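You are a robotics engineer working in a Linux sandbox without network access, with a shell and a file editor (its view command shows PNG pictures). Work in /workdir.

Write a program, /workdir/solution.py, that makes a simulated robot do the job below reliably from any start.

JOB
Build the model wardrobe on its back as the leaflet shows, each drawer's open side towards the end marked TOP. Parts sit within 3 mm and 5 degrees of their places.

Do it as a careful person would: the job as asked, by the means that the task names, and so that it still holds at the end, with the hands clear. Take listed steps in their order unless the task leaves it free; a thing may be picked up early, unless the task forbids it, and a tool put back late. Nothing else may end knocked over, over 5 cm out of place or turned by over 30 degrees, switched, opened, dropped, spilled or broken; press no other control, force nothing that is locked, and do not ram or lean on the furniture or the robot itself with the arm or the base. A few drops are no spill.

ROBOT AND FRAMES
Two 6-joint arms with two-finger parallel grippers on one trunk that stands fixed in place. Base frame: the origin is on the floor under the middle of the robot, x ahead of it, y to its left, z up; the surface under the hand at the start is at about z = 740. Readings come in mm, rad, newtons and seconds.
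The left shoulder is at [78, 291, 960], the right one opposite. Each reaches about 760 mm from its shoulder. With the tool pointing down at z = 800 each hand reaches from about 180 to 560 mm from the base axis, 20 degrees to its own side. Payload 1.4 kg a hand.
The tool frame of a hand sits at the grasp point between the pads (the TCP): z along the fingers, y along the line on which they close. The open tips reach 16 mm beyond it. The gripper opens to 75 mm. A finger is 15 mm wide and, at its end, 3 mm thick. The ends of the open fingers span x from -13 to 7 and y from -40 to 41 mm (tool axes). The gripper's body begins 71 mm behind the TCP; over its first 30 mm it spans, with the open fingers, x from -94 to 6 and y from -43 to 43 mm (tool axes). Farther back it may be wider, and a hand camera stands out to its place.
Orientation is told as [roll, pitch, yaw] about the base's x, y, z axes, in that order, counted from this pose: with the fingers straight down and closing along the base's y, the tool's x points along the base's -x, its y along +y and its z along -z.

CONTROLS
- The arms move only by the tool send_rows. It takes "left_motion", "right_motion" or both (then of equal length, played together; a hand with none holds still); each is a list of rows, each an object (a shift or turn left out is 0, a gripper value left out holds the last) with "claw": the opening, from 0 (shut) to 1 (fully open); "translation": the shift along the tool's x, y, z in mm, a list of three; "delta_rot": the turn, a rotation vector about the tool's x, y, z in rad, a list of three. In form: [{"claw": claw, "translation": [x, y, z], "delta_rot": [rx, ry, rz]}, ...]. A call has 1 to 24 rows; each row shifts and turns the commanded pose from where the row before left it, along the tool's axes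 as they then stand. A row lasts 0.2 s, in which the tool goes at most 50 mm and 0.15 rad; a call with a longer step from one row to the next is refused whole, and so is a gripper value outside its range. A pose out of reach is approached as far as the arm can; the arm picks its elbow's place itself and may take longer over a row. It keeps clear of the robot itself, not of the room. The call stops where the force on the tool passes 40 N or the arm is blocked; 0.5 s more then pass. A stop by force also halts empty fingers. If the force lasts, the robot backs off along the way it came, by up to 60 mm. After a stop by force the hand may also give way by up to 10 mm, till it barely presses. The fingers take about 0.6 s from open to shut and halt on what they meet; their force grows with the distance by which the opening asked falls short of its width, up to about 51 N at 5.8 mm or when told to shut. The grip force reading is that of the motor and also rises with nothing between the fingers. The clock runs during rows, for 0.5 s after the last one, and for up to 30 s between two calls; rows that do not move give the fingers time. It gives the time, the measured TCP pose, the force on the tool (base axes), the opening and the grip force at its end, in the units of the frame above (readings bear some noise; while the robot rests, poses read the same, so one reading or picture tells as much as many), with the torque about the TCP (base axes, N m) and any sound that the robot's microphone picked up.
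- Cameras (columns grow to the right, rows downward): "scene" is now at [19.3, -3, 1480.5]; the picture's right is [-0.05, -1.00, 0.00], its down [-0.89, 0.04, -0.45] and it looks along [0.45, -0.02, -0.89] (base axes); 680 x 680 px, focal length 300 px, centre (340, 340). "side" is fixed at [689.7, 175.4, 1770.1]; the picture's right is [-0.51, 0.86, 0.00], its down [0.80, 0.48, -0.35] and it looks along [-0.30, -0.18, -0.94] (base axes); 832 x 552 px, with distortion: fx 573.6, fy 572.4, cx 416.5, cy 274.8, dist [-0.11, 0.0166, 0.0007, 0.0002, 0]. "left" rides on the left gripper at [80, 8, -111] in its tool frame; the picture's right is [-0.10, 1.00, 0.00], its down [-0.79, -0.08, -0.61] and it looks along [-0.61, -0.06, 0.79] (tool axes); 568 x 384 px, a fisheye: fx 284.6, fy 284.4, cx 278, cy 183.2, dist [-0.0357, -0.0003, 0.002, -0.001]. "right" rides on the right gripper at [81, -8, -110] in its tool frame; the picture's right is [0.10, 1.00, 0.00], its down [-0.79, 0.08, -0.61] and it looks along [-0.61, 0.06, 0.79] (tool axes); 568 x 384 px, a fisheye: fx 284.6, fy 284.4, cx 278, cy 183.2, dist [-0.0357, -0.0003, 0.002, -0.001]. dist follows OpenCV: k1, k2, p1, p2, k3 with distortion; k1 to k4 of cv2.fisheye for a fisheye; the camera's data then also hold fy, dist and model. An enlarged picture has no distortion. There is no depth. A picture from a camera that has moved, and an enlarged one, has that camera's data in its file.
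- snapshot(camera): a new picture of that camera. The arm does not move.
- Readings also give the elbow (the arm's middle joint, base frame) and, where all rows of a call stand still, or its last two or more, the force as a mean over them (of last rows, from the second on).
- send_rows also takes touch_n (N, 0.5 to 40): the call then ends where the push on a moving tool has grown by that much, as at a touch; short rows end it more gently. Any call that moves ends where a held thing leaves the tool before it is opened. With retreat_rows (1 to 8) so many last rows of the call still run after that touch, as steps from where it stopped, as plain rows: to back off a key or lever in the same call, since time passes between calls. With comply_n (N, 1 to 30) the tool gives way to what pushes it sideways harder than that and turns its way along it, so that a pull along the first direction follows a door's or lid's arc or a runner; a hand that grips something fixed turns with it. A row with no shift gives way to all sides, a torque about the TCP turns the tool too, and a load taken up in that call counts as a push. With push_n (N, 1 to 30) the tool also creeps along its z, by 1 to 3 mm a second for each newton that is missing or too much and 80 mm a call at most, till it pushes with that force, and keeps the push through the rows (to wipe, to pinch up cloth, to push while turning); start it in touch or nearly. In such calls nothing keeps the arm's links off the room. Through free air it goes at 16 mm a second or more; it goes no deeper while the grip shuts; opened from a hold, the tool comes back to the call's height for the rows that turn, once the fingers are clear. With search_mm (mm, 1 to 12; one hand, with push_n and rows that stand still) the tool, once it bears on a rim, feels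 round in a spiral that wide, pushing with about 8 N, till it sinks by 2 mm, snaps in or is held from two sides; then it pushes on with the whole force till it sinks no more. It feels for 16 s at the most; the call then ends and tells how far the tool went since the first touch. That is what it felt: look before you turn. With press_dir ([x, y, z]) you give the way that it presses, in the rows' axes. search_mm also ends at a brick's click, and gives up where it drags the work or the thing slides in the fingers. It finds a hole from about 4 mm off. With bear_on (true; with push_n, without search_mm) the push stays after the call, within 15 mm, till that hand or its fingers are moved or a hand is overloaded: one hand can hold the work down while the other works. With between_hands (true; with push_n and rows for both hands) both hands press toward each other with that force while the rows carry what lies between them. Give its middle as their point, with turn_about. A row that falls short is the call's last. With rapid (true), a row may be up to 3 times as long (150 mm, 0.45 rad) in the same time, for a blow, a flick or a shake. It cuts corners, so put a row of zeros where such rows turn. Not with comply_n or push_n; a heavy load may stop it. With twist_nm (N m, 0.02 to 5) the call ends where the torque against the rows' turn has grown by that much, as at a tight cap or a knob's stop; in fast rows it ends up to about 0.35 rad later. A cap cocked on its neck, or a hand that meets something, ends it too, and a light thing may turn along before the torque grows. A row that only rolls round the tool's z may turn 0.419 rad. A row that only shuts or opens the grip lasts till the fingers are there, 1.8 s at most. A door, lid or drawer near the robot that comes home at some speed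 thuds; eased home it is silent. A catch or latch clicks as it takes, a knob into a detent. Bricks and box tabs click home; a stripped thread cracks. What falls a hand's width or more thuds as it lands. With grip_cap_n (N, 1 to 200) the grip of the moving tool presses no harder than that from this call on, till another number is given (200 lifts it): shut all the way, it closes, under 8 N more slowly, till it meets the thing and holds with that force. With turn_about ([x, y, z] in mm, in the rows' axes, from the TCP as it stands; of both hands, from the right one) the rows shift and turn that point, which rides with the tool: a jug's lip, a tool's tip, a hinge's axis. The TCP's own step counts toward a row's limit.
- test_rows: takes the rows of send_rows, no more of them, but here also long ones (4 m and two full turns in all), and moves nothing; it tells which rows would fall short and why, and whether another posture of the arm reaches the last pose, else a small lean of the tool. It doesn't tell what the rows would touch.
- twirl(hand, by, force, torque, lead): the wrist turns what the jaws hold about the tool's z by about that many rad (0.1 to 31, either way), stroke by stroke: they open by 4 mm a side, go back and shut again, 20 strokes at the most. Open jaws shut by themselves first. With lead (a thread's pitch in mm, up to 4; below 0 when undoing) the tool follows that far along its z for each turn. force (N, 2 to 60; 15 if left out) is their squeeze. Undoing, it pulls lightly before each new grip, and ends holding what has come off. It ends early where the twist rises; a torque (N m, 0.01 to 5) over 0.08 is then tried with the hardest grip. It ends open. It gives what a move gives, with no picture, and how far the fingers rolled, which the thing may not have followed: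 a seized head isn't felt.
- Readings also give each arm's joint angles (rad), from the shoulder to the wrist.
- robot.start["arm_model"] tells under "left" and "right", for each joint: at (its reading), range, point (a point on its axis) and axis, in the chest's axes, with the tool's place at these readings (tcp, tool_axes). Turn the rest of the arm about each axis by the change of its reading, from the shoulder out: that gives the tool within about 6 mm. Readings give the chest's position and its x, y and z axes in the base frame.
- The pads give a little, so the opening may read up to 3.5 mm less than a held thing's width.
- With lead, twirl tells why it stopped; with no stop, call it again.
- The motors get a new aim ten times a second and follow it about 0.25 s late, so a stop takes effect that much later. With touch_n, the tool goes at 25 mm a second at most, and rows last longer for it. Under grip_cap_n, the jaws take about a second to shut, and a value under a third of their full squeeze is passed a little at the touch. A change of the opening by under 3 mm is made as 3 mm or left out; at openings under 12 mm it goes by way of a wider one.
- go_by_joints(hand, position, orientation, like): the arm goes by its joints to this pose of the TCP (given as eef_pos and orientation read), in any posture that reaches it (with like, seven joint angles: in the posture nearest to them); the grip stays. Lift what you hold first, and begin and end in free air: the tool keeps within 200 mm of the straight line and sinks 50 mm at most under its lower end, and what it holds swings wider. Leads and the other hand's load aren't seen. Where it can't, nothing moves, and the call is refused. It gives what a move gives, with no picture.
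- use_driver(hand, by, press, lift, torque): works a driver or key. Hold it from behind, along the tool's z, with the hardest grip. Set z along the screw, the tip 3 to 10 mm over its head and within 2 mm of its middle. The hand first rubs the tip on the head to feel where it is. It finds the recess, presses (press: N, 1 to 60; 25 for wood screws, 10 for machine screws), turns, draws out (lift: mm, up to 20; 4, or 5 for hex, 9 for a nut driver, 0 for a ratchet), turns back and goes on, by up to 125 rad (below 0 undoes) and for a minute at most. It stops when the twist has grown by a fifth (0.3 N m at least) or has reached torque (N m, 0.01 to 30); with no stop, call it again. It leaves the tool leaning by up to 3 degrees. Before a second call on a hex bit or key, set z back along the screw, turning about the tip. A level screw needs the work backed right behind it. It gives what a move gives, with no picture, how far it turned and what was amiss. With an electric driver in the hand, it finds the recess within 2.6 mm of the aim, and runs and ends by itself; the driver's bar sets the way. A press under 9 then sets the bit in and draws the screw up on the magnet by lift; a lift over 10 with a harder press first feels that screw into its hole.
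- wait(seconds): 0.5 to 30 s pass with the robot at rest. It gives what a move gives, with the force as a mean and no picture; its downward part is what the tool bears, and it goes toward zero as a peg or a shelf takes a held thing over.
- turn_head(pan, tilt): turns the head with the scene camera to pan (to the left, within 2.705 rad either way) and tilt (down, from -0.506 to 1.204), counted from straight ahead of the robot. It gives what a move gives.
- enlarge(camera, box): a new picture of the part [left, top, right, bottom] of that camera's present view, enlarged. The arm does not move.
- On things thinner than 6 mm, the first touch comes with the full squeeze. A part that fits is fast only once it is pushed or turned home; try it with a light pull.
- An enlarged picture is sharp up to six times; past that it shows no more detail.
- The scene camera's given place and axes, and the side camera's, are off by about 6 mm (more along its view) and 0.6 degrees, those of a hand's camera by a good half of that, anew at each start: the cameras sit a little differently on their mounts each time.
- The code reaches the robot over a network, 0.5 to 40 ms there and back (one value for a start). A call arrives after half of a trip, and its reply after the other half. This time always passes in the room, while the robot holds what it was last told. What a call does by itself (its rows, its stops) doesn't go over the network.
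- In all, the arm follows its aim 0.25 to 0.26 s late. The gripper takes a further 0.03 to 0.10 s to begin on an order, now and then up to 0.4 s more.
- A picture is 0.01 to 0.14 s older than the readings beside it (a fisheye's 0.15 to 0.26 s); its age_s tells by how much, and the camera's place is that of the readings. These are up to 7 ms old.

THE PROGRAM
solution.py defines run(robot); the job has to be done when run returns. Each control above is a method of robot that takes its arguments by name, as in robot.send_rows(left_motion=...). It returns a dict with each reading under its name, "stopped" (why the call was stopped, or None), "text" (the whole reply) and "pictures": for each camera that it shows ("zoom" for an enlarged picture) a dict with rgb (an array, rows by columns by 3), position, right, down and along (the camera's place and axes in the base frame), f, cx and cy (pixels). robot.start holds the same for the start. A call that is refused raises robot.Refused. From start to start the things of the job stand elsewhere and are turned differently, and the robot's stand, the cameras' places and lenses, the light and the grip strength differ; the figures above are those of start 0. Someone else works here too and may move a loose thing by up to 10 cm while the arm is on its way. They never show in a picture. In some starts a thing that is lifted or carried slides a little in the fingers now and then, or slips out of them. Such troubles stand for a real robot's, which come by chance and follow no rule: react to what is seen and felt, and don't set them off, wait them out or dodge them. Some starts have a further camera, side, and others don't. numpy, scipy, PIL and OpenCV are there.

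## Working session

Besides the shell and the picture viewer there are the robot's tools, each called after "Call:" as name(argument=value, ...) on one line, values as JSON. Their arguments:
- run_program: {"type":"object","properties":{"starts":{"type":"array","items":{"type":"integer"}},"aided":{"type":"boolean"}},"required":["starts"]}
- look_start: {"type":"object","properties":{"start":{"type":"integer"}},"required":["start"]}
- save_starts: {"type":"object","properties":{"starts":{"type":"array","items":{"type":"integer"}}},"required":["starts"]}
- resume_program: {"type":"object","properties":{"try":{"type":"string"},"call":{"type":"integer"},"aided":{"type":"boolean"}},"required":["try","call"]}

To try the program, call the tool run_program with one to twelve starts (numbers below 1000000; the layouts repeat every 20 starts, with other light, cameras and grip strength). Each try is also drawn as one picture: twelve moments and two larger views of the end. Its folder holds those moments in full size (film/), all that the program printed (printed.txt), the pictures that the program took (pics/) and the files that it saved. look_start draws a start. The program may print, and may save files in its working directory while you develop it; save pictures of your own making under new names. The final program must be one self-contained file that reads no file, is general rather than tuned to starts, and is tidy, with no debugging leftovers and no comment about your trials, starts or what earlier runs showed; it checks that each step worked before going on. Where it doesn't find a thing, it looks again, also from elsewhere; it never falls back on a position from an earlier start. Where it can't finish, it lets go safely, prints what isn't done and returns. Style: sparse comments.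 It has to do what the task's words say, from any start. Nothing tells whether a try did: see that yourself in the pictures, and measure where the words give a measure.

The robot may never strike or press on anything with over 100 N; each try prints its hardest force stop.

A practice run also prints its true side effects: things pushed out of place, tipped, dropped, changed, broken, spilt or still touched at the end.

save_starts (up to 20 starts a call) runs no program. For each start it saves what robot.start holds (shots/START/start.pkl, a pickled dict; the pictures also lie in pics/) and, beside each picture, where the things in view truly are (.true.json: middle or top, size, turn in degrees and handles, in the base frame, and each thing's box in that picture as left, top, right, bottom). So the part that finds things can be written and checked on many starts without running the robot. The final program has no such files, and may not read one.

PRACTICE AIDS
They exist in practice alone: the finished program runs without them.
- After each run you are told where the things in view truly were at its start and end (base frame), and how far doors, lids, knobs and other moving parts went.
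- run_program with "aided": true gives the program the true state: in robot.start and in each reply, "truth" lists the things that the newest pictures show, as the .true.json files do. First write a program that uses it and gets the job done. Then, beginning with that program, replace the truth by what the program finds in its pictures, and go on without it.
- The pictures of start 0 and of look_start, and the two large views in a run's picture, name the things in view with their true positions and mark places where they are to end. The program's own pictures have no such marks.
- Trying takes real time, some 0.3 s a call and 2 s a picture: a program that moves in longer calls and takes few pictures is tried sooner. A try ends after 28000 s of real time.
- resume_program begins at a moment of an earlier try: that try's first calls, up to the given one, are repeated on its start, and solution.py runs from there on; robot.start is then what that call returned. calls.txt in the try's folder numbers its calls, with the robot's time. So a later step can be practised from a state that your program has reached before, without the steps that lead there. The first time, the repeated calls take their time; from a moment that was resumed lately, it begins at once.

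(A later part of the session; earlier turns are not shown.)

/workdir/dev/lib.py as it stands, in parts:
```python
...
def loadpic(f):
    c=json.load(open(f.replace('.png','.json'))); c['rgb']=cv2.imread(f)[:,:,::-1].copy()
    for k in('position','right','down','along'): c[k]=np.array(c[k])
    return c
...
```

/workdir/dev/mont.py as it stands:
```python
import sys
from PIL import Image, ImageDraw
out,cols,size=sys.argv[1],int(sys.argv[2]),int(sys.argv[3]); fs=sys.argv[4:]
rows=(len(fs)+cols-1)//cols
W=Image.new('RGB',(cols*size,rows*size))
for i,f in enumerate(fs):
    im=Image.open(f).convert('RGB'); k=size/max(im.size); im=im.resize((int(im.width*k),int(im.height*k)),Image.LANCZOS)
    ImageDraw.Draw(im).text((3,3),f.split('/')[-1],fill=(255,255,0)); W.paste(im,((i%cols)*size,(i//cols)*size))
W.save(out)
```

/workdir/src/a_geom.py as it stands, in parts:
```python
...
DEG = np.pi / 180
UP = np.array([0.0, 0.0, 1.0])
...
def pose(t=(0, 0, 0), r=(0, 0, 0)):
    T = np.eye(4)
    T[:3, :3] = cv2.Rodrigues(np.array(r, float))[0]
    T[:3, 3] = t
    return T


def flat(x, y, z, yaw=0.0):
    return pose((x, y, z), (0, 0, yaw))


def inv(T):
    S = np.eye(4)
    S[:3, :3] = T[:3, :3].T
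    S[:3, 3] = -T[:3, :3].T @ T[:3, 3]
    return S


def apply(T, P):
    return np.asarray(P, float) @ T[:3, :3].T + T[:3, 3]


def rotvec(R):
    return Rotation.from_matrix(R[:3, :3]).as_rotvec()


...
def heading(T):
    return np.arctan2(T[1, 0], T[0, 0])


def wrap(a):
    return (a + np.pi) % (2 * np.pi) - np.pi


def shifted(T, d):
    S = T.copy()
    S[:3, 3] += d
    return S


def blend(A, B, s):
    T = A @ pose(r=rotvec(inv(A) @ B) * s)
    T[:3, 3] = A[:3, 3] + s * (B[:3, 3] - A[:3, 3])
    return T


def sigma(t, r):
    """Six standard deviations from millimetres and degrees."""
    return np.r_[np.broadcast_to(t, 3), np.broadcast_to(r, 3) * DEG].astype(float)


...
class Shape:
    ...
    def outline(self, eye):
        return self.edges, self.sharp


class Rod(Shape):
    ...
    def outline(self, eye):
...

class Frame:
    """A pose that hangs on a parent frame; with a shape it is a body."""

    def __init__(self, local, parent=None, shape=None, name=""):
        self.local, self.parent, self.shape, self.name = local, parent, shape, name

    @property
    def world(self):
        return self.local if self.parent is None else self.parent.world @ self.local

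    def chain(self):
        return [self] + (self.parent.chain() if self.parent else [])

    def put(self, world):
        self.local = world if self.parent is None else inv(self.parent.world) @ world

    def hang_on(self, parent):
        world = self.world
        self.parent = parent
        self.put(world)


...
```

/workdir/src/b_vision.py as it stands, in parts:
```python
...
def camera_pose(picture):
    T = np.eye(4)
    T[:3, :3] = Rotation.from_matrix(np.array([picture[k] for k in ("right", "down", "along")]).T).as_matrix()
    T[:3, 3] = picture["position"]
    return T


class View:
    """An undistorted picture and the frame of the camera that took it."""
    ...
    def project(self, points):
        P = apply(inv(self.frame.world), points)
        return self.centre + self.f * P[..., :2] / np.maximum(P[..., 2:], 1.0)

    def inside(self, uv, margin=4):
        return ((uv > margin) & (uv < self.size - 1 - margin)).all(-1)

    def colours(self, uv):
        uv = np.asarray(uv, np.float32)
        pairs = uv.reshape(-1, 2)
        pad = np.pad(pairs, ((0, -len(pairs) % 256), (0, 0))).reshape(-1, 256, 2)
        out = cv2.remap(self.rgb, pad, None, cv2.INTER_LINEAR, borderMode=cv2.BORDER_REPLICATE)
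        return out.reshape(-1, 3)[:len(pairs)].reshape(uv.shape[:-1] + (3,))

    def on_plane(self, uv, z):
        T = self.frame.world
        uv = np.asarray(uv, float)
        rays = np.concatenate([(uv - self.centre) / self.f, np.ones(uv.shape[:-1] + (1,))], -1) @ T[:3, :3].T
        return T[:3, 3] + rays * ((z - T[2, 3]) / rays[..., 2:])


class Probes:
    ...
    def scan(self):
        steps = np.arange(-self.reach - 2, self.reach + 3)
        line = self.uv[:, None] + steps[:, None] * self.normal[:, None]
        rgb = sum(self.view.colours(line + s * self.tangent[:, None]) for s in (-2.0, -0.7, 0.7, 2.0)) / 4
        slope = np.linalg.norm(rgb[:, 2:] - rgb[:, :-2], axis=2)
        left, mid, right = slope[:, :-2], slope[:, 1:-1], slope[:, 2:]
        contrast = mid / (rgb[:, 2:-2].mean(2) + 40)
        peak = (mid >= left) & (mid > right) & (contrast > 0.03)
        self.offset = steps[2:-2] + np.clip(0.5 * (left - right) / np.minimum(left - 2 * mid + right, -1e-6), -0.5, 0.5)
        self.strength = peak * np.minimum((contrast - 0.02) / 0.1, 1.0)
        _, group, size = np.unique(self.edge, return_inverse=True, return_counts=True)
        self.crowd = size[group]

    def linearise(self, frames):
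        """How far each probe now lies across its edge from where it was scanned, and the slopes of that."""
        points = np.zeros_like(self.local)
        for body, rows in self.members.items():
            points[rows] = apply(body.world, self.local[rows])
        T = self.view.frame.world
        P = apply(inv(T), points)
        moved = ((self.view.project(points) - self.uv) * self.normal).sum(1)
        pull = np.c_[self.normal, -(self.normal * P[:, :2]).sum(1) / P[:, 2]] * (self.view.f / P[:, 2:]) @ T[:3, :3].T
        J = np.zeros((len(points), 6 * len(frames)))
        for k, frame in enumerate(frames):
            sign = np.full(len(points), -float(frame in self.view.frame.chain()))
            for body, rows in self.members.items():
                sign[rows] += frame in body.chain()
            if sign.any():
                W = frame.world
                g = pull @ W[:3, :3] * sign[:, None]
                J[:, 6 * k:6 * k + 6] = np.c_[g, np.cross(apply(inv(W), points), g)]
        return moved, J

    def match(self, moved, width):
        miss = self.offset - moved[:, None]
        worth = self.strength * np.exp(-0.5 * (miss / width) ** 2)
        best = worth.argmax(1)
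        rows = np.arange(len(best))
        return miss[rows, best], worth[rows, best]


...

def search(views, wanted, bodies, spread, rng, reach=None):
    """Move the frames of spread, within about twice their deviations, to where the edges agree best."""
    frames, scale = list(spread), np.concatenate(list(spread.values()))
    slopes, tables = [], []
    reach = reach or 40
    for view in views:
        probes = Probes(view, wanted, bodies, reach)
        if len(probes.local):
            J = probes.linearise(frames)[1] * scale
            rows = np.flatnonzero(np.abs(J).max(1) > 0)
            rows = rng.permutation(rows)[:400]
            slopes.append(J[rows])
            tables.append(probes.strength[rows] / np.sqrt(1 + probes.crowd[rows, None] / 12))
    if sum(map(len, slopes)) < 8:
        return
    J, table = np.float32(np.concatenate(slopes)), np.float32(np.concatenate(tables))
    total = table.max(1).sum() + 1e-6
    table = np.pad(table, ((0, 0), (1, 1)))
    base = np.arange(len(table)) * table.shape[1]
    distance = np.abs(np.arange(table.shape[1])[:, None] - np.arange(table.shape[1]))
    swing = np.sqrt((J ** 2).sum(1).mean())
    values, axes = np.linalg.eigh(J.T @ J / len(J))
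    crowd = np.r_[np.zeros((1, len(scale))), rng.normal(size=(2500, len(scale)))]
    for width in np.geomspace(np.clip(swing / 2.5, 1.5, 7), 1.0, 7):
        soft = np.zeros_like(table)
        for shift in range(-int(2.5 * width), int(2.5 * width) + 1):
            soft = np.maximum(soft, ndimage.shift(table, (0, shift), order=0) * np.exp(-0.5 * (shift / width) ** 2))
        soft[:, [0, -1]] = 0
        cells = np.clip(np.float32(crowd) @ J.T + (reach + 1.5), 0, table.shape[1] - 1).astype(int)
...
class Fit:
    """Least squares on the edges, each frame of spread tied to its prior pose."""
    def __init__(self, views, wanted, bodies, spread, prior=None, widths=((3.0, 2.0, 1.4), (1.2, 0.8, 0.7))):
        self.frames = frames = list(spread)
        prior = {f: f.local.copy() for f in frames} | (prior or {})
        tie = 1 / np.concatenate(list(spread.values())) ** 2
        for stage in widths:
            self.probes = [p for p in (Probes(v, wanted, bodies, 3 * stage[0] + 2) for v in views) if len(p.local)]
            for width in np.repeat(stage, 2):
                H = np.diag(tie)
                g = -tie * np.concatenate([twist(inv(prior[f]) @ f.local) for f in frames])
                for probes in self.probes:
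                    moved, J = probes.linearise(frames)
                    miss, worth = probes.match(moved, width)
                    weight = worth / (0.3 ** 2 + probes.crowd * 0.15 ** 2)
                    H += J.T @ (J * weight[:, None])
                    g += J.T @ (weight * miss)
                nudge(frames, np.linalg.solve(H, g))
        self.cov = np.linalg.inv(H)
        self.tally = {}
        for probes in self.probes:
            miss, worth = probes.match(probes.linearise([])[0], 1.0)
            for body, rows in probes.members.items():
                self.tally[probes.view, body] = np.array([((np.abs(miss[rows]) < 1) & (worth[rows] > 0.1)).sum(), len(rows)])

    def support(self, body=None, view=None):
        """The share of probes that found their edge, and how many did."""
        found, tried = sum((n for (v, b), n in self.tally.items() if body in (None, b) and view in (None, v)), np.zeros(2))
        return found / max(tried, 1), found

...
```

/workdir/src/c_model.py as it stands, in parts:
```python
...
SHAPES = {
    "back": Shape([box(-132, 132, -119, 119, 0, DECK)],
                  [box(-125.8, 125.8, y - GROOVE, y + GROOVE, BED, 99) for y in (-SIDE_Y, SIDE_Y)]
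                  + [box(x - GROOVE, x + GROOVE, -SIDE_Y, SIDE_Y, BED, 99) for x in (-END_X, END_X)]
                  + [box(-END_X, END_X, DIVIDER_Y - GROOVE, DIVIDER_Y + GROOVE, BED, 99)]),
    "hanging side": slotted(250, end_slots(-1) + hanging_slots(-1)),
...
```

Call:
run_program(starts=[2,5,9,14,16,11])

```text
start 2: the program ran to its end; ended at 5 s after 9 calls; force stops 0; side effects: none; picture: runs/010_start2/film.png
truly, at the start (base frame, mm): grooved back panel middle [401.0, -31.0, 747.0], turned -89.0 degrees; hanging bay side middle [413.0, 145.0, 782.0], turned -90.0 degrees; drawer bay side middle [413.0, -225.0, 782.0], turned -90.0 degrees; model floor board middle [413.0, 185.0, 782.0], turned -90.0 degrees; model roof board middle [413.0, 225.0, 782.0], turned -90.0 degrees; model divider middle [413.0, -185.0, 782.0], turned -90.0 degrees; model clothes rail middle [415.0, 414.0, 762.0], turned -90.0 degrees; long model shelf middle [337.0, 265.0, 774.0], turned -90.0 degrees; long model shelf middle [489.0, 265.0, 774.0], turned -90.0 degrees; short model shelf middle [340.0, -265.0, 774.0], turned -90.0 degrees; short model shelf middle [486.0, -265.0, 774.0], turned -90.0 degrees; short model shelf middle [340.0, -305.0, 774.0], turned -90.0 degrees; short model shelf middle [486.0, -305.0, 774.0], turned -90.0 degrees; model drawer insert middle [306.0, -481.0, 776.0], turned 105.0 degrees; model drawer insert middle [432.0, -382.0, 776.0], turned -173.0 degrees; model drawer insert middle [391.0, -475.0, 776.0], turned -73.0 degrees
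truly, at the end (base frame, mm): grooved back panel middle [401.0, -31.0, 747.0], turned -89.0 degrees; hanging bay side middle [413.0, 145.0, 782.0], turned -90.0 degrees; drawer bay side middle [413.0, -225.0, 782.0], turned -90.0 degrees; model floor board middle [413.0, 185.0, 782.0], turned -90.0 degrees; model roof board middle [413.0, 225.0, 782.0], turned -90.0 degrees; model divider middle [413.0, -185.0, 782.0], turned -90.0 degrees; model clothes rail middle [415.0, 414.0, 762.0], turned -90.0 degrees; long model shelf middle [337.0, 265.0, 774.0], turned -90.0 degrees; long model shelf middle [489.0, 265.0, 774.0], turned -90.0 degrees; short model shelf middle [340.0, -265.0, 774.0], turned -90.0 degrees; short model shelf middle [486.0, -265.0, 774.0], turned -90.0 degrees; short model shelf middle [340.0, -305.0, 774.0], turned -90.0 degrees; short model shelf middle [486.0, -305.0, 774.0], turned -90.0 degrees; model drawer insert middle [306.0, -481.0, 776.0], turned 105.0 degrees; model drawer insert middle [432.0, -382.0, 776.0], turned -173.0 degrees; model drawer insert middle [391.0, -475.0, 776.0], turned -73.0 degrees
dict_keys([])
[[144.92850345 420.33247385]
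 [588.88961329 420.78960011]
 [200.56503692 244.93509354]
 [527.70859831 231.72884796]]

start 5: the program ran to its end; ended at 5 s after 9 calls; force stops 0; side effects: none; picture: runs/010_start5/film.png
truly, at the start (base frame, mm): grooved back panel middle [396.0, -29.0, 747.0], turned -89.0 degrees; hanging bay side middle [463.0, 145.0, 782.0], turned -90.0 degrees; drawer bay side middle [463.0, -225.0, 782.0], turned -90.0 degrees; model floor board middle [463.0, 185.0, 782.0], turned -90.0 degrees; model roof board middle [463.0, 225.0, 782.0], turned -90.0 degrees; model divider middle [463.0, -185.0, 782.0], turned -90.0 degrees; model clothes rail middle [465.0, 414.0, 762.0], turned -90.0 degrees; long model shelf middle [387.0, 265.0, 774.0], turned -90.0 degrees; long model shelf middle [539.0, 265.0, 774.0], turned -90.0 degrees; short model shelf middle [390.0, -265.0, 774.0], turned -90.0 degrees; short model shelf middle [536.0, -265.0, 774.0], turned -90.0 degrees; short model shelf middle [390.0, -305.0, 774.0], turned -90.0 degrees; short model shelf middle [536.0, -305.0, 774.0], turned -90.0 degrees; model drawer insert middle [341.0, -535.0, 776.0], turned -76.0 degrees; model drawer insert middle [527.0, -534.0, 776.0], turned 89.0 degrees; model drawer insert middle [646.0, -450.0, 776.0], turned -45.0 degrees
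truly, at the end (base frame, mm): grooved back panel middle [396.0, -29.0, 747.0], turned -89.0 degrees; hanging bay side middle [463.0, 145.0, 782.0], turned -90.0 degrees; drawer bay side middle [463.0, -225.0, 782.0], turned -90.0 degrees; model floor board middle [463.0, 185.0, 782.0], turned -90.0 degrees; model roof board middle [463.0, 225.0, 782.0], turned -90.0 degrees; model divider middle [463.0, -185.0, 782.0], turned -90.0 degrees; model clothes rail middle [465.0, 414.0, 762.0], turned -90.0 degrees; long model shelf middle [387.0, 265.0, 774.0], turned -90.0 degrees; long model shelf middle [539.0, 265.0, 774.0], turned -90.0 degrees; short model shelf middle [390.0, -265.0, 774.0], turned -90.0 degrees; short model shelf middle [536.0, -265.0, 774.0], turned -90.0 degrees; short model shelf middle [390.0, -305.0, 774.0], turned -90.0 degrees; short model shelf middle [536.0, -305.0, 774.0], turned -90.0 degrees; model drawer insert middle [341.0, -535.0, 776.0], turned -76.0 degrees; model drawer insert middle [527.0, -534.0, 776.0], turned 89.0 degrees; model drawer insert middle [646.0, -450.0, 776.0], turned -45.0 degrees
dict_keys([])
[[124.17365078 429.37558412]
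 [615.81876216 430.17625045]
 [185.97827274 235.28617477]
 [547.94756008 220.83366258]]

start 9: the program ran to its end; ended at 5 s after 9 calls; force stops 0; side effects: none; picture: runs/010_start9/film.png
truly, at the start (base frame, mm): grooved back panel middle [490.0, -23.0, 747.0], turned 174.0 degrees; hanging bay side middle [463.0, 145.0, 782.0], turned -90.0 degrees; drawer bay side middle [463.0, -225.0, 782.0], turned -90.0 degrees; model floor board middle [463.0, 185.0, 782.0], turned -90.0 degrees; model roof board middle [463.0, 225.0, 782.0], turned -90.0 degrees; model divider middle [463.0, -185.0, 782.0], turned -90.0 degrees; model clothes rail middle [465.0, 414.0, 762.0], turned -90.0 degrees; long model shelf middle [387.0, 265.0, 774.0], turned -90.0 degrees; long model shelf middle [539.0, 265.0, 774.0], turned -90.0 degrees; short model shelf middle [390.0, -265.0, 774.0], turned -90.0 degrees; short model shelf middle [536.0, -265.0, 774.0], turned -90.0 degrees; short model shelf middle [390.0, -305.0, 774.0], turned -90.0 degrees; short model shelf middle [536.0, -305.0, 774.0], turned -90.0 degrees; model drawer insert middle [272.0, -358.0, 776.0], turned -99.0 degrees; model drawer insert middle [492.0, -402.0, 776.0], turned -77.0 degrees; model drawer insert middle [628.0, -310.0, 776.0], turned -109.0 degrees
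truly, at the end (base frame, mm): grooved back panel middle [490.0, -23.0, 747.0], turned 174.0 degrees; hanging bay side middle [463.0, 145.0, 782.0], turned -90.0 degrees; drawer bay side middle [463.0, -225.0, 782.0], turned -90.0 degrees; model floor board middle [463.0, 185.0, 782.0], turned -90.0 degrees; model roof board middle [463.0, 225.0, 782.0], turned -90.0 degrees; model divider middle [463.0, -185.0, 782.0], turned -90.0 degrees; model clothes rail middle [465.0, 414.0, 762.0], turned -90.0 degrees; long model shelf middle [387.0, 265.0, 774.0], turned -90.0 degrees; long model shelf middle [539.0, 265.0, 774.0], turned -90.0 degrees; short model shelf middle [390.0, -265.0, 774.0], turned -90.0 degrees; short model shelf middle [536.0, -265.0, 774.0], turned -90.0 degrees; short model shelf middle [390.0, -305.0, 774.0], turned -90.0 degrees; short model shelf middle [536.0, -305.0, 774.0], turned -90.0 degrees; model drawer insert middle [272.0, -358.0, 776.0], turned -99.0 degrees; model drawer insert middle [492.0, -402.0, 776.0], turned -77.0 degrees; model drawer insert middle [628.0, -310.0, 776.0], turned -109.0 degrees
dict_keys([])
[[130.40132329 427.03191685]
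 [607.37549351 427.36540901]
 [190.30241413 238.64733273]
 [541.35914357 224.40934367]]

start 14: the program ran to its end; ended at 5 s after 9 calls; force stops 0; side effects: none; picture: runs/010_start14/film.png
truly, at the start (base frame, mm): grooved back panel middle [432.0, -22.0, 747.0], turned -92.0 degrees; hanging bay side middle [463.0, 145.0, 782.0], turned -90.0 degrees; drawer bay side middle [463.0, -225.0, 782.0], turned -90.0 degrees; model floor board middle [463.0, 185.0, 782.0], turned -90.0 degrees; model roof board middle [463.0, 225.0, 782.0], turned -90.0 degrees; model divider middle [463.0, -185.0, 782.0], turned -90.0 degrees; model clothes rail middle [465.0, 414.0, 762.0], turned -90.0 degrees; long model shelf middle [387.0, 265.0, 774.0], turned -90.0 degrees; long model shelf middle [539.0, 265.0, 774.0], turned -90.0 degrees; short model shelf middle [390.0, -265.0, 774.0], turned -90.0 degrees; short model shelf middle [536.0, -265.0, 774.0], turned -90.0 degrees; short model shelf middle [390.0, -305.0, 774.0], turned -90.0 degrees; short model shelf middle [536.0, -305.0, 774.0], turned -90.0 degrees; model drawer insert middle [662.0, -415.0, 776.0], turned -128.0 degrees; model drawer insert middle [471.0, -502.0, 776.0], turned -21.0 degrees; model drawer insert middle [283.0, -288.0, 776.0], turned 164.0 degrees
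truly, at the end (base frame, mm): grooved back panel middle [432.0, -22.0, 747.0], turned -92.0 degrees; hanging bay side middle [463.0, 145.0, 782.0], turned -90.0 degrees; drawer bay side middle [463.0, -225.0, 782.0], turned -90.0 degrees; model floor board middle [463.0, 185.0, 782.0], turned -90.0 degrees; model roof board middle [463.0, 225.0, 782.0], turned -90.0 degrees; model divider middle [463.0, -185.0, 782.0], turned -90.0 degrees; model clothes rail middle [465.0, 414.0, 762.0], turned -90.0 degrees; long model shelf middle [387.0, 265.0, 774.0], turned -90.0 degrees; long model shelf middle [539.0, 265.0, 774.0], turned -90.0 degrees; short model shelf middle [390.0, -265.0, 774.0], turned -90.0 degrees; short model shelf middle [536.0, -265.0, 774.0], turned -90.0 degrees; short model shelf middle [390.0, -305.0, 774.0], turned -90.0 degrees; short model shelf middle [536.0, -305.0, 774.0], turned -90.0 degrees; model drawer insert middle [662.0, -415.0, 776.0], turned -128.0 degrees; model drawer insert middle [471.0, -502.0, 776.0], turned -21.0 degrees; model drawer insert middle [283.0, -288.0, 776.0], turned 164.0 degrees
dict_keys([])
[[143.89053461 421.06709238]
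 [589.51064746 420.65951643]
 [199.52855628 244.80627006]
 [527.84761908 231.1014543 ]]

start 16: the program ran to its end; ended at 5 s after 9 calls; force stops 0; side effects: none; picture: runs/010_start16/film.png
truly, at the start (base frame, mm): grooved back panel middle [426.0, -29.0, 747.0], turned -89.0 degrees; hanging bay side middle [413.0, 145.0, 782.0], turned -90.0 degrees; drawer bay side middle [413.0, -225.0, 782.0], turned -90.0 degrees; model floor board middle [413.0, 185.0, 782.0], turned -90.0 degrees; model roof board middle [413.0, 225.0, 782.0], turned -90.0 degrees; model divider middle [413.0, -185.0, 782.0], turned -90.0 degrees; model clothes rail middle [415.0, 414.0, 762.0], turned -90.0 degrees; long model shelf middle [337.0, 265.0, 774.0], turned -90.0 degrees; long model shelf middle [489.0, 265.0, 774.0], turned -90.0 degrees; short model shelf middle [340.0, -265.0, 774.0], turned -90.0 degrees; short model shelf middle [486.0, -265.0, 774.0], turned -90.0 degrees; short model shelf middle [340.0, -305.0, 774.0], turned -90.0 degrees; short model shelf middle [486.0, -305.0, 774.0], turned -90.0 degrees; model drawer insert middle [576.0, -460.0, 776.0], turned 116.0 degrees; model drawer insert middle [374.0, -497.0, 776.0], turned -102.0 degrees; model drawer insert middle [396.0, -352.0, 776.0], turned 166.0 degrees
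truly, at the end (base frame, mm): grooved back panel middle [426.0, -29.0, 747.0], turned -89.0 degrees; hanging bay side middle [413.0, 145.0, 782.0], turned -90.0 degrees; drawer bay side middle [413.0, -225.0, 782.0], turned -90.0 degrees; model floor board middle [413.0, 185.0, 782.0], turned -90.0 degrees; model roof board middle [413.0, 225.0, 782.0], turned -90.0 degrees; model divider middle [413.0, -185.0, 782.0], turned -90.0 degrees; model clothes rail middle [415.0, 414.0, 762.0], turned -90.0 degrees; long model shelf middle [337.0, 265.0, 774.0], turned -90.0 degrees; long model shelf middle [489.0, 265.0, 774.0], turned -90.0 degrees; short model shelf middle [340.0, -265.0, 774.0], turned -90.0 degrees; short model shelf middle [486.0, -265.0, 774.0], turned -90.0 degrees; short model shelf middle [340.0, -305.0, 774.0], turned -90.0 degrees; short model shelf middle [486.0, -305.0, 774.0], turned -90.0 degrees; model drawer insert middle [576.0, -460.0, 776.0], turned 116.0 degrees; model drawer insert middle [374.0, -497.0, 776.0], turned -102.0 degrees; model drawer insert middle [396.0, -352.0, 776.0], turned 166.0 degrees
dict_keys([])
[[110.44931123 435.45658346]
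 [632.86667996 435.56947882]
 [175.96813096 229.05559083]
 [560.49009586 213.32728642]]

start 11: the program ran to its end; ended at 5 s after 9 calls; force stops 0; side effects: none; picture: runs/010_start11/film.png
truly, at the start (base frame, mm): grooved back panel middle [368.0, -30.0, 747.0], turned -91.0 degrees; hanging bay side middle [413.0, 145.0, 782.0], turned -90.0 degrees; drawer bay side middle [413.0, -225.0, 782.0], turned -90.0 degrees; model floor board middle [413.0, 185.0, 782.0], turned -90.0 degrees; model roof board middle [413.0, 225.0, 782.0], turned -90.0 degrees; model divider middle [413.0, -185.0, 782.0], turned -90.0 degrees; model clothes rail middle [415.0, 414.0, 762.0], turned -90.0 degrees; long model shelf middle [337.0, 265.0, 774.0], turned -90.0 degrees; long model shelf middle [489.0, 265.0, 774.0], turned -90.0 degrees; short model shelf middle [340.0, -265.0, 774.0], turned -90.0 degrees; short model shelf middle [486.0, -265.0, 774.0], turned -90.0 degrees; short model shelf middle [340.0, -305.0, 774.0], turned -90.0 degrees; short model shelf middle [486.0, -305.0, 774.0], turned -90.0 degrees; model drawer insert middle [313.0, -459.0, 776.0], turned -143.0 degrees; model drawer insert middle [573.0, -387.0, 776.0], turned 146.0 degrees; model drawer insert middle [474.0, -513.0, 776.0], turned -90.0 degrees
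truly, at the end (base frame, mm): grooved back panel middle [368.0, -30.0, 747.0], turned -91.0 degrees; hanging bay side middle [413.0, 145.0, 782.0], turned -90.0 degrees; drawer bay side middle [413.0, -225.0, 782.0], turned -90.0 degrees; model floor board middle [413.0, 185.0, 782.0], turned -90.0 degrees; model roof board middle [413.0, 225.0, 782.0], turned -90.0 degrees; model divider middle [413.0, -185.0, 782.0], turned -90.0 degrees; model clothes rail middle [415.0, 414.0, 762.0], turned -90.0 degrees; long model shelf middle [337.0, 265.0, 774.0], turned -90.0 degrees; long model shelf middle [489.0, 265.0, 774.0], turned -90.0 degrees; short model shelf middle [340.0, -265.0, 774.0], turned -90.0 degrees; short model shelf middle [486.0, -265.0, 774.0], turned -90.0 degrees; short model shelf middle [340.0, -305.0, 774.0], turned -90.0 degrees; short model shelf middle [486.0, -305.0, 774.0], turned -90.0 degrees; model drawer insert middle [313.0, -459.0, 776.0], turned -143.0 degrees; model drawer insert middle [573.0, -387.0, 776.0], turned 146.0 degrees; model drawer insert middle [474.0, -513.0, 776.0], turned -90.0 degrees
dict_keys([])
[[159.79701232 415.17151644]
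 [568.72754634 414.28730479]
 [210.89189746 253.38929935]
 [511.77338858 240.57677108]]
```

```bash
cd /workdir && python3 - <<'EOF'
import re
a=open('src/a_geom.py').read()
a=a.replace('''def blend(A, B, s):''','''def offset(A, B):
    """The shift and the turn, in base axes, that take pose A to pose B."""
    return np.r_[B[:3, 3] - A[:3, 3], rotvec(B[:3, :3] @ A[:3, :3].T)]


def moved(T, d):
    S = pose(T[:3, 3] + d[:3], d[3:])
    S[:3, :3] = S[:3, :3] @ T[:3, :3]
    return S


def blend(A, B, s):''')
a=a.replace('''class Frame:''','''class Lines(Shape):
    """Edges that hide nothing."""

    def __init__(self, edges):
        self.edges, self.sharp = np.array(edges, float), np.ones(len(edges), bool)
        self.hull, self.boxes = np.zeros((2, 3)), np.zeros((0, 2, 3))


class Frame:''')
a+='''

def skin(boxes, pitch):
    """Points about pitch apart on the faces of boxes."""
    points = []
    for lo, hi in boxes:
        grid = np.stack(np.meshgrid(*[np.linspace(a, b, int((b - a) / pitch) + 2) for a, b in zip(lo, hi)]), -1)
        points.append(grid[((grid == lo) | (grid == hi)).any(-1)])
    return np.concatenate(points)


def box_distance(points, boxes):
    out = np.maximum(boxes[None, :, 0] - points[:, None], points[:, None] - boxes[None, :, 1])
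    return (np.linalg.norm(np.maximum(out, 0), axis=2) + np.minimum(out.max(2), 0)).min(1)


def clearance(points, margins, bodies, limit=10.0):
    """How far the points stay from the bodies beyond their margins, up to limit."""
    for body in bodies:
        local = apply(inv(body.world), points)
        near = box_distance(local, body.shape.hull[None]) - margins < limit
        if near.any():
            limit = min(limit, (box_distance(local[near], body.shape.boxes) - margins[near]).min())
    return limit
'''
open('src/a_geom.py','w').write(a)
b=open('src/b_vision.py').read()
b=b.replace("    distance = np.abs(np.arange(table.shape[1])[:, None] - np.arange(table.shape[1]))\n","")
b=b.replace("moved, J = probes","shift, J = probes").replace("probes.match(moved, width)","probes.match(shift, width)")
b=b.replace("moved = ((self.view","shift = ((self.view").replace("return moved, J","return shift, J").replace("def match(self, moved, width)","def match(self, shift, width)").replace("self.offset - moved[:, None]","self.peak - shift[:, None]").replace("self.offset =","self.peak =")
b=b.replace("def search(views, wanted, bodies, spread, rng, reach=None):","def search(views, wanted, bodies, spread, rng, reach=40):").replace("    reach = reach or 40\n","")
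b=b.replace('''    def on_plane(self''','''    def halved(self):
        small = cv2.resize(self.rgb, None, fx=0.5, fy=0.5, interpolation=cv2.INTER_AREA)
        cx, cy = (self.centre + 0.5) / 2
        return View({"rgb": small, "f": self.f / 2, "cx": cx, "cy": cy}, self.frame)

    def on_plane(self''')
b+='''

class Survey:
    """Pictures laid onto level planes over a region, to find where things of known outline lie."""

    CELL = 2

    def __init__(self, views, region):
        self.views, self.origin, self.planes = views, np.array(region[::2], float), {}
        self.grid = np.stack(np.meshgrid(np.arange(*region[:2]), np.arange(*region[2:]), indexing="ij"), -1) + 0.5

    def plane(self, z):
        """Edge strength at height z, by the cosine and sine of twice the edge's direction."""
        if z not in self.planes:
            points = np.dstack([self.grid, np.full(self.grid.shape[:2], z)])
            rgb = np.zeros(points.shape, np.float32)
            seen = np.zeros(points.shape[:2], bool)
            for view in self.views:
                uv = view.project(points)
                fresh = view.inside(uv) & ~seen
                rgb[fresh] = view.colours(uv[fresh]) if fresh.any() else 0
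                seen |= fresh
            gx, gy = (cv2.Sobel(rgb, -1, *d, scale=1 / 8) for d in ((0, 1), (1, 0)))
            power = (gx * gx + gy * gy).sum(2) + 1e-6
            weight = np.clip(np.sqrt(power) / (rgb.mean(2) + 40) / 0.05 - 0.1, 0, 1) / power * seen
            field = np.dstack([(gy * gy - gx * gx).sum(2) * weight, -2 * (gx * gy).sum(2) * weight])
            field = cv2.resize(field, None, fx=1 / self.CELL, fy=1 / self.CELL, interpolation=cv2.INTER_AREA)
            self.planes[z] = cv2.split(cv2.GaussianBlur(field, (0, 0), 0.6))
        return self.planes[z]

    @staticmethod
    def template(bodies):
        """Points and directions of the level edges that show from above."""
        eye, rows = np.array([0, 0, 1e5]), []
        for body in bodies:
            edges, sharp = body.shape.outline(apply(inv(body.world), eye))
            for a, b in apply(body.world, edges[sharp]):
                if abs(a[2] - b[2]) < 1:
                    s = np.arange(0.75, np.linalg.norm(b - a), 1.5)[:, None] / np.linalg.norm(b - a)
                    rows.append(np.c_[a + s * (b - a), np.full(len(s), np.arctan2(*(b - a)[1::-1]))])
        rows = np.concatenate(rows)
        above = rows[:, :3] + 2000 * UP
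        covered = sum(box_distance(apply(inv(b.world), rows[:, :3] + h * UP), b.shape.boxes) < 0.1
                      for b in bodies for h in (1.0, 5.0))
        rows = rows[covered == 0]
        levels, level = np.unique(rows[:, 2].round(), return_inverse=True)
        return [(z, rows[level == k]) for k, z in enumerate(levels) if (level == k).mean() > 0.07]

    def spot(self, root, bodies, count, yaws=(-np.pi, np.pi)):
        """The likeliest poses of root, on which the bodies hang, at its present height and tilt."""
        kept = root.local
        root.local = lying = moved(shifted(kept, np.r_[-kept[:2, 3], 0]), np.r_[0, 0, 0, 0, 0, -heading(kept)])
        levels = self.template(bodies)
        root.local = kept
        radius = max(np.linalg.norm(rows[:, :2], axis=1).max() for _, rows in levels)
        half, total = int(radius / self.CELL) + 2, sum(len(rows) for _, rows in levels)
        found = []
        for yaw in np.arange(*yaws, min(3.2 / radius, 0.1)):
            score = 0
            for z, rows in levels:
                cells = np.round(apply(flat(0, 0, 0, yaw), rows[:, :3])[:, :2] / self.CELL).astype(int) + half
                for field, wave in zip(self.plane(z), (np.cos, np.sin)):
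                    kernel = np.zeros((2 * half + 1,) * 2, np.float32)
                    np.add.at(kernel, tuple(cells.T), wave(2 * (rows[:, 3] + yaw)) / total)
                    score = score + cv2.filter2D(field, -1, kernel, borderType=cv2.BORDER_CONSTANT)
            peaks = np.argwhere(score == cv2.dilate(score, np.ones((7, 7))))
            for cell in peaks[np.argsort(-score[tuple(peaks.T)])[:count]]:
                found.append((score[tuple(cell)], *(self.origin + (cell + 0.5) * self.CELL), yaw))
        best = []
        for _, x, y, yaw in sorted(found, reverse=True):
            if len(best) < count and all(np.hypot(x - a, y - b) > 8 or abs(wrap(yaw - c)) > 0.3 for a, b, c in best):
                best.append((x, y, yaw))
        return [flat(x, y, 0, yaw) @ lying for x, y, yaw in best]
'''
b=b.replace("        above = rows[:, :3] + 2000 * UP\n","")
open('src/b_vision.py','w').write(b)
EOF
cat > dev/det1.py <<'EOF'
exec(open('/workdir/dev/lib.py').read())
rng=np.random.default_rng(0)
def mk(n,T,parent=None): return Frame(T,parent,SHAPES[n],n)
for s in map(int,sys.argv[1:]):
    pics=[loadpic(f) for f in sorted(glob.glob(f'runs/010_start{s}/pics/*zoom.png'))]
    cam=Frame(camera_pose(pics[0])); views=[View(p,cam) for p in pics]
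    t=time.time(); S=Survey(views,(170,790,-620,520)); O=flat(0,0,740)
    lr=mk('left rack',O); L=[mk(n,flat(x,y,8),lr) for n,x,y in(('hanging side',0,-60),('floor',0,-20),('roof',0,20),('long shelf',-76,60),('long shelf',76,60))]
    rr=mk('right rack',O); R=[mk(n,flat(x,y,8),rr) for n,x,y in[('divider',0,60),('drawer side',0,20)]+[('short shelf',x,y) for x in(-73,73) for y in(-20,-60)]]
    st=mk('stand',O); rail=mk('rail',flat(0,0,18),st)
    for root,bs,n in((mk('back',O),[],3),(lr,L,3),(rr,R,3),(st,[rail],6),(mk('door',O),[],6),(mk('drawer',O),[],10)):
        t=time.time(); c=S.spot(root,bs if 'rack' in root.name else [root]+bs,n); t1=time.time()-t; out=[]
        for T in c:
            root.local=T; sp={root:sigma((3,3,4),(.3,.3,1.5))}
            search(views,[root]+bs,[root]+bs,sp,rng,14); f=Fit(views,[root]+bs,[root]+bs,sp)
            out.append('(%.0f %.0f %.0f %.0f: %.2f %d)'%(*root.local[:3,3],heading(root.local)/DEG,*f.support()))
        print(s,root.name,'%.1f %.1f'%(t1,time.time()-t-t1),*out)
EOF
export OMP_NUM_THREADS=1 OPENBLAS_NUM_THREADS=1; python3 dev/det1.py 2 9
```

```text
2 back 7.9 0.2 (411 -29 735 2: 0.99 569) (411 -29 735 -178: 0.86 532) (411 -29 735 2: 0.99 568)
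2 left rack 10.9 0.4 (422 207 734 0: 0.94 1205) (422 207 735 -180: 0.54 689) (421 166 736 -180: 0.63 770)
2 right rack 7.6 0.4 (423 -243 738 0: 0.94 1256) (422 208 733 -180: 0.66 882) (423 -243 738 0: 0.94 1256)
2 stand 9.2 0.2 (422 416 734 -180: 0.84 89) (289 -5 741 92: 0.55 36) (295 5 724 92: 0.60 39) (422 417 734 0: 0.79 84) (292 -65 738 92: 0.54 39) (288 6 745 -88: 0.59 39)
2 door 10.9 0.2 (420 115 734 -180: 0.71 91) (434 115 741 -178: 0.71 149) (411 114 748 -178: 0.75 159) (419 196 741 179: 0.60 54) (418 114 737 1: 0.72 82) (433 113 741 0: 0.75 88)
2 drawer 4.9 0.3 (319 -485 734 105: 1.00 72) (446 -383 735 8: 0.86 128) (404 -477 735 107: 0.97 64) (461 -150 739 2: 0.62 61) (360 247 750 -180: 0.59 47) (442 224 751 -0: 0.43 62) (462 -150 744 -178: 0.56 83) (421 -152 725 180: 0.49 42) (347 247 734 -180: 0.59 44) (524 -15 744 -88: 0.35 76)
9 back 7.3 0.2 (478 -24 744 -97: 0.99 743) (478 -24 744 83: 0.80 663) (480 -36 738 -97: 0.85 620)
9 left rack 10.7 0.5 (453 204 744 -1: 0.95 1284) (452 205 745 180: 0.53 727) (452 164 745 179: 0.62 820)
9 right rack 7.8 0.4 (449 -246 745 -1: 0.94 1307) (454 205 743 179: 0.67 933) (452 243 747 179: 0.54 605)
9 stand 8.3 0.2 (458 416 741 -1: 0.85 156) (459 417 740 179: 0.84 144) (365 -26 731 83: 0.63 52) (359 -47 733 83: 0.69 60) (363 -26 728 -97: 0.53 41) (373 31 722 83: 0.59 48)
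9 door 10.9 0.2 (261 265 737 86: 0.88 72) (595 339 740 1: 0.59 74) (461 198 735 178: 0.56 56) (595 335 739 179: 0.63 63) (458 196 738 -1: 0.75 71) (457 215 741 179: 0.67 64)
9 drawer 5.3 0.4 (479 -405 742 102: 0.90 181) (258 -360 743 80: 0.87 116) (502 114 738 177: 0.61 129) (498 -158 738 -7: 0.61 83) (473 230 734 3: 0.43 71) (424 114 734 -0: 0.53 90) (258 -360 744 -100: 0.92 110) (397 247 738 179: 0.54 43) (411 114 739 -2: 0.61 92) (387 114 740 -1: 0.55 91)
```

```bash
cd /workdir && python3 dev/mont.py /tmp/m.png 4 450 $(for s in 2 9; do ls runs/010_start$s/pics/*zoom.png | sed -n '1p;3p;4p;6p'; done)
```

```text
(no output)
```

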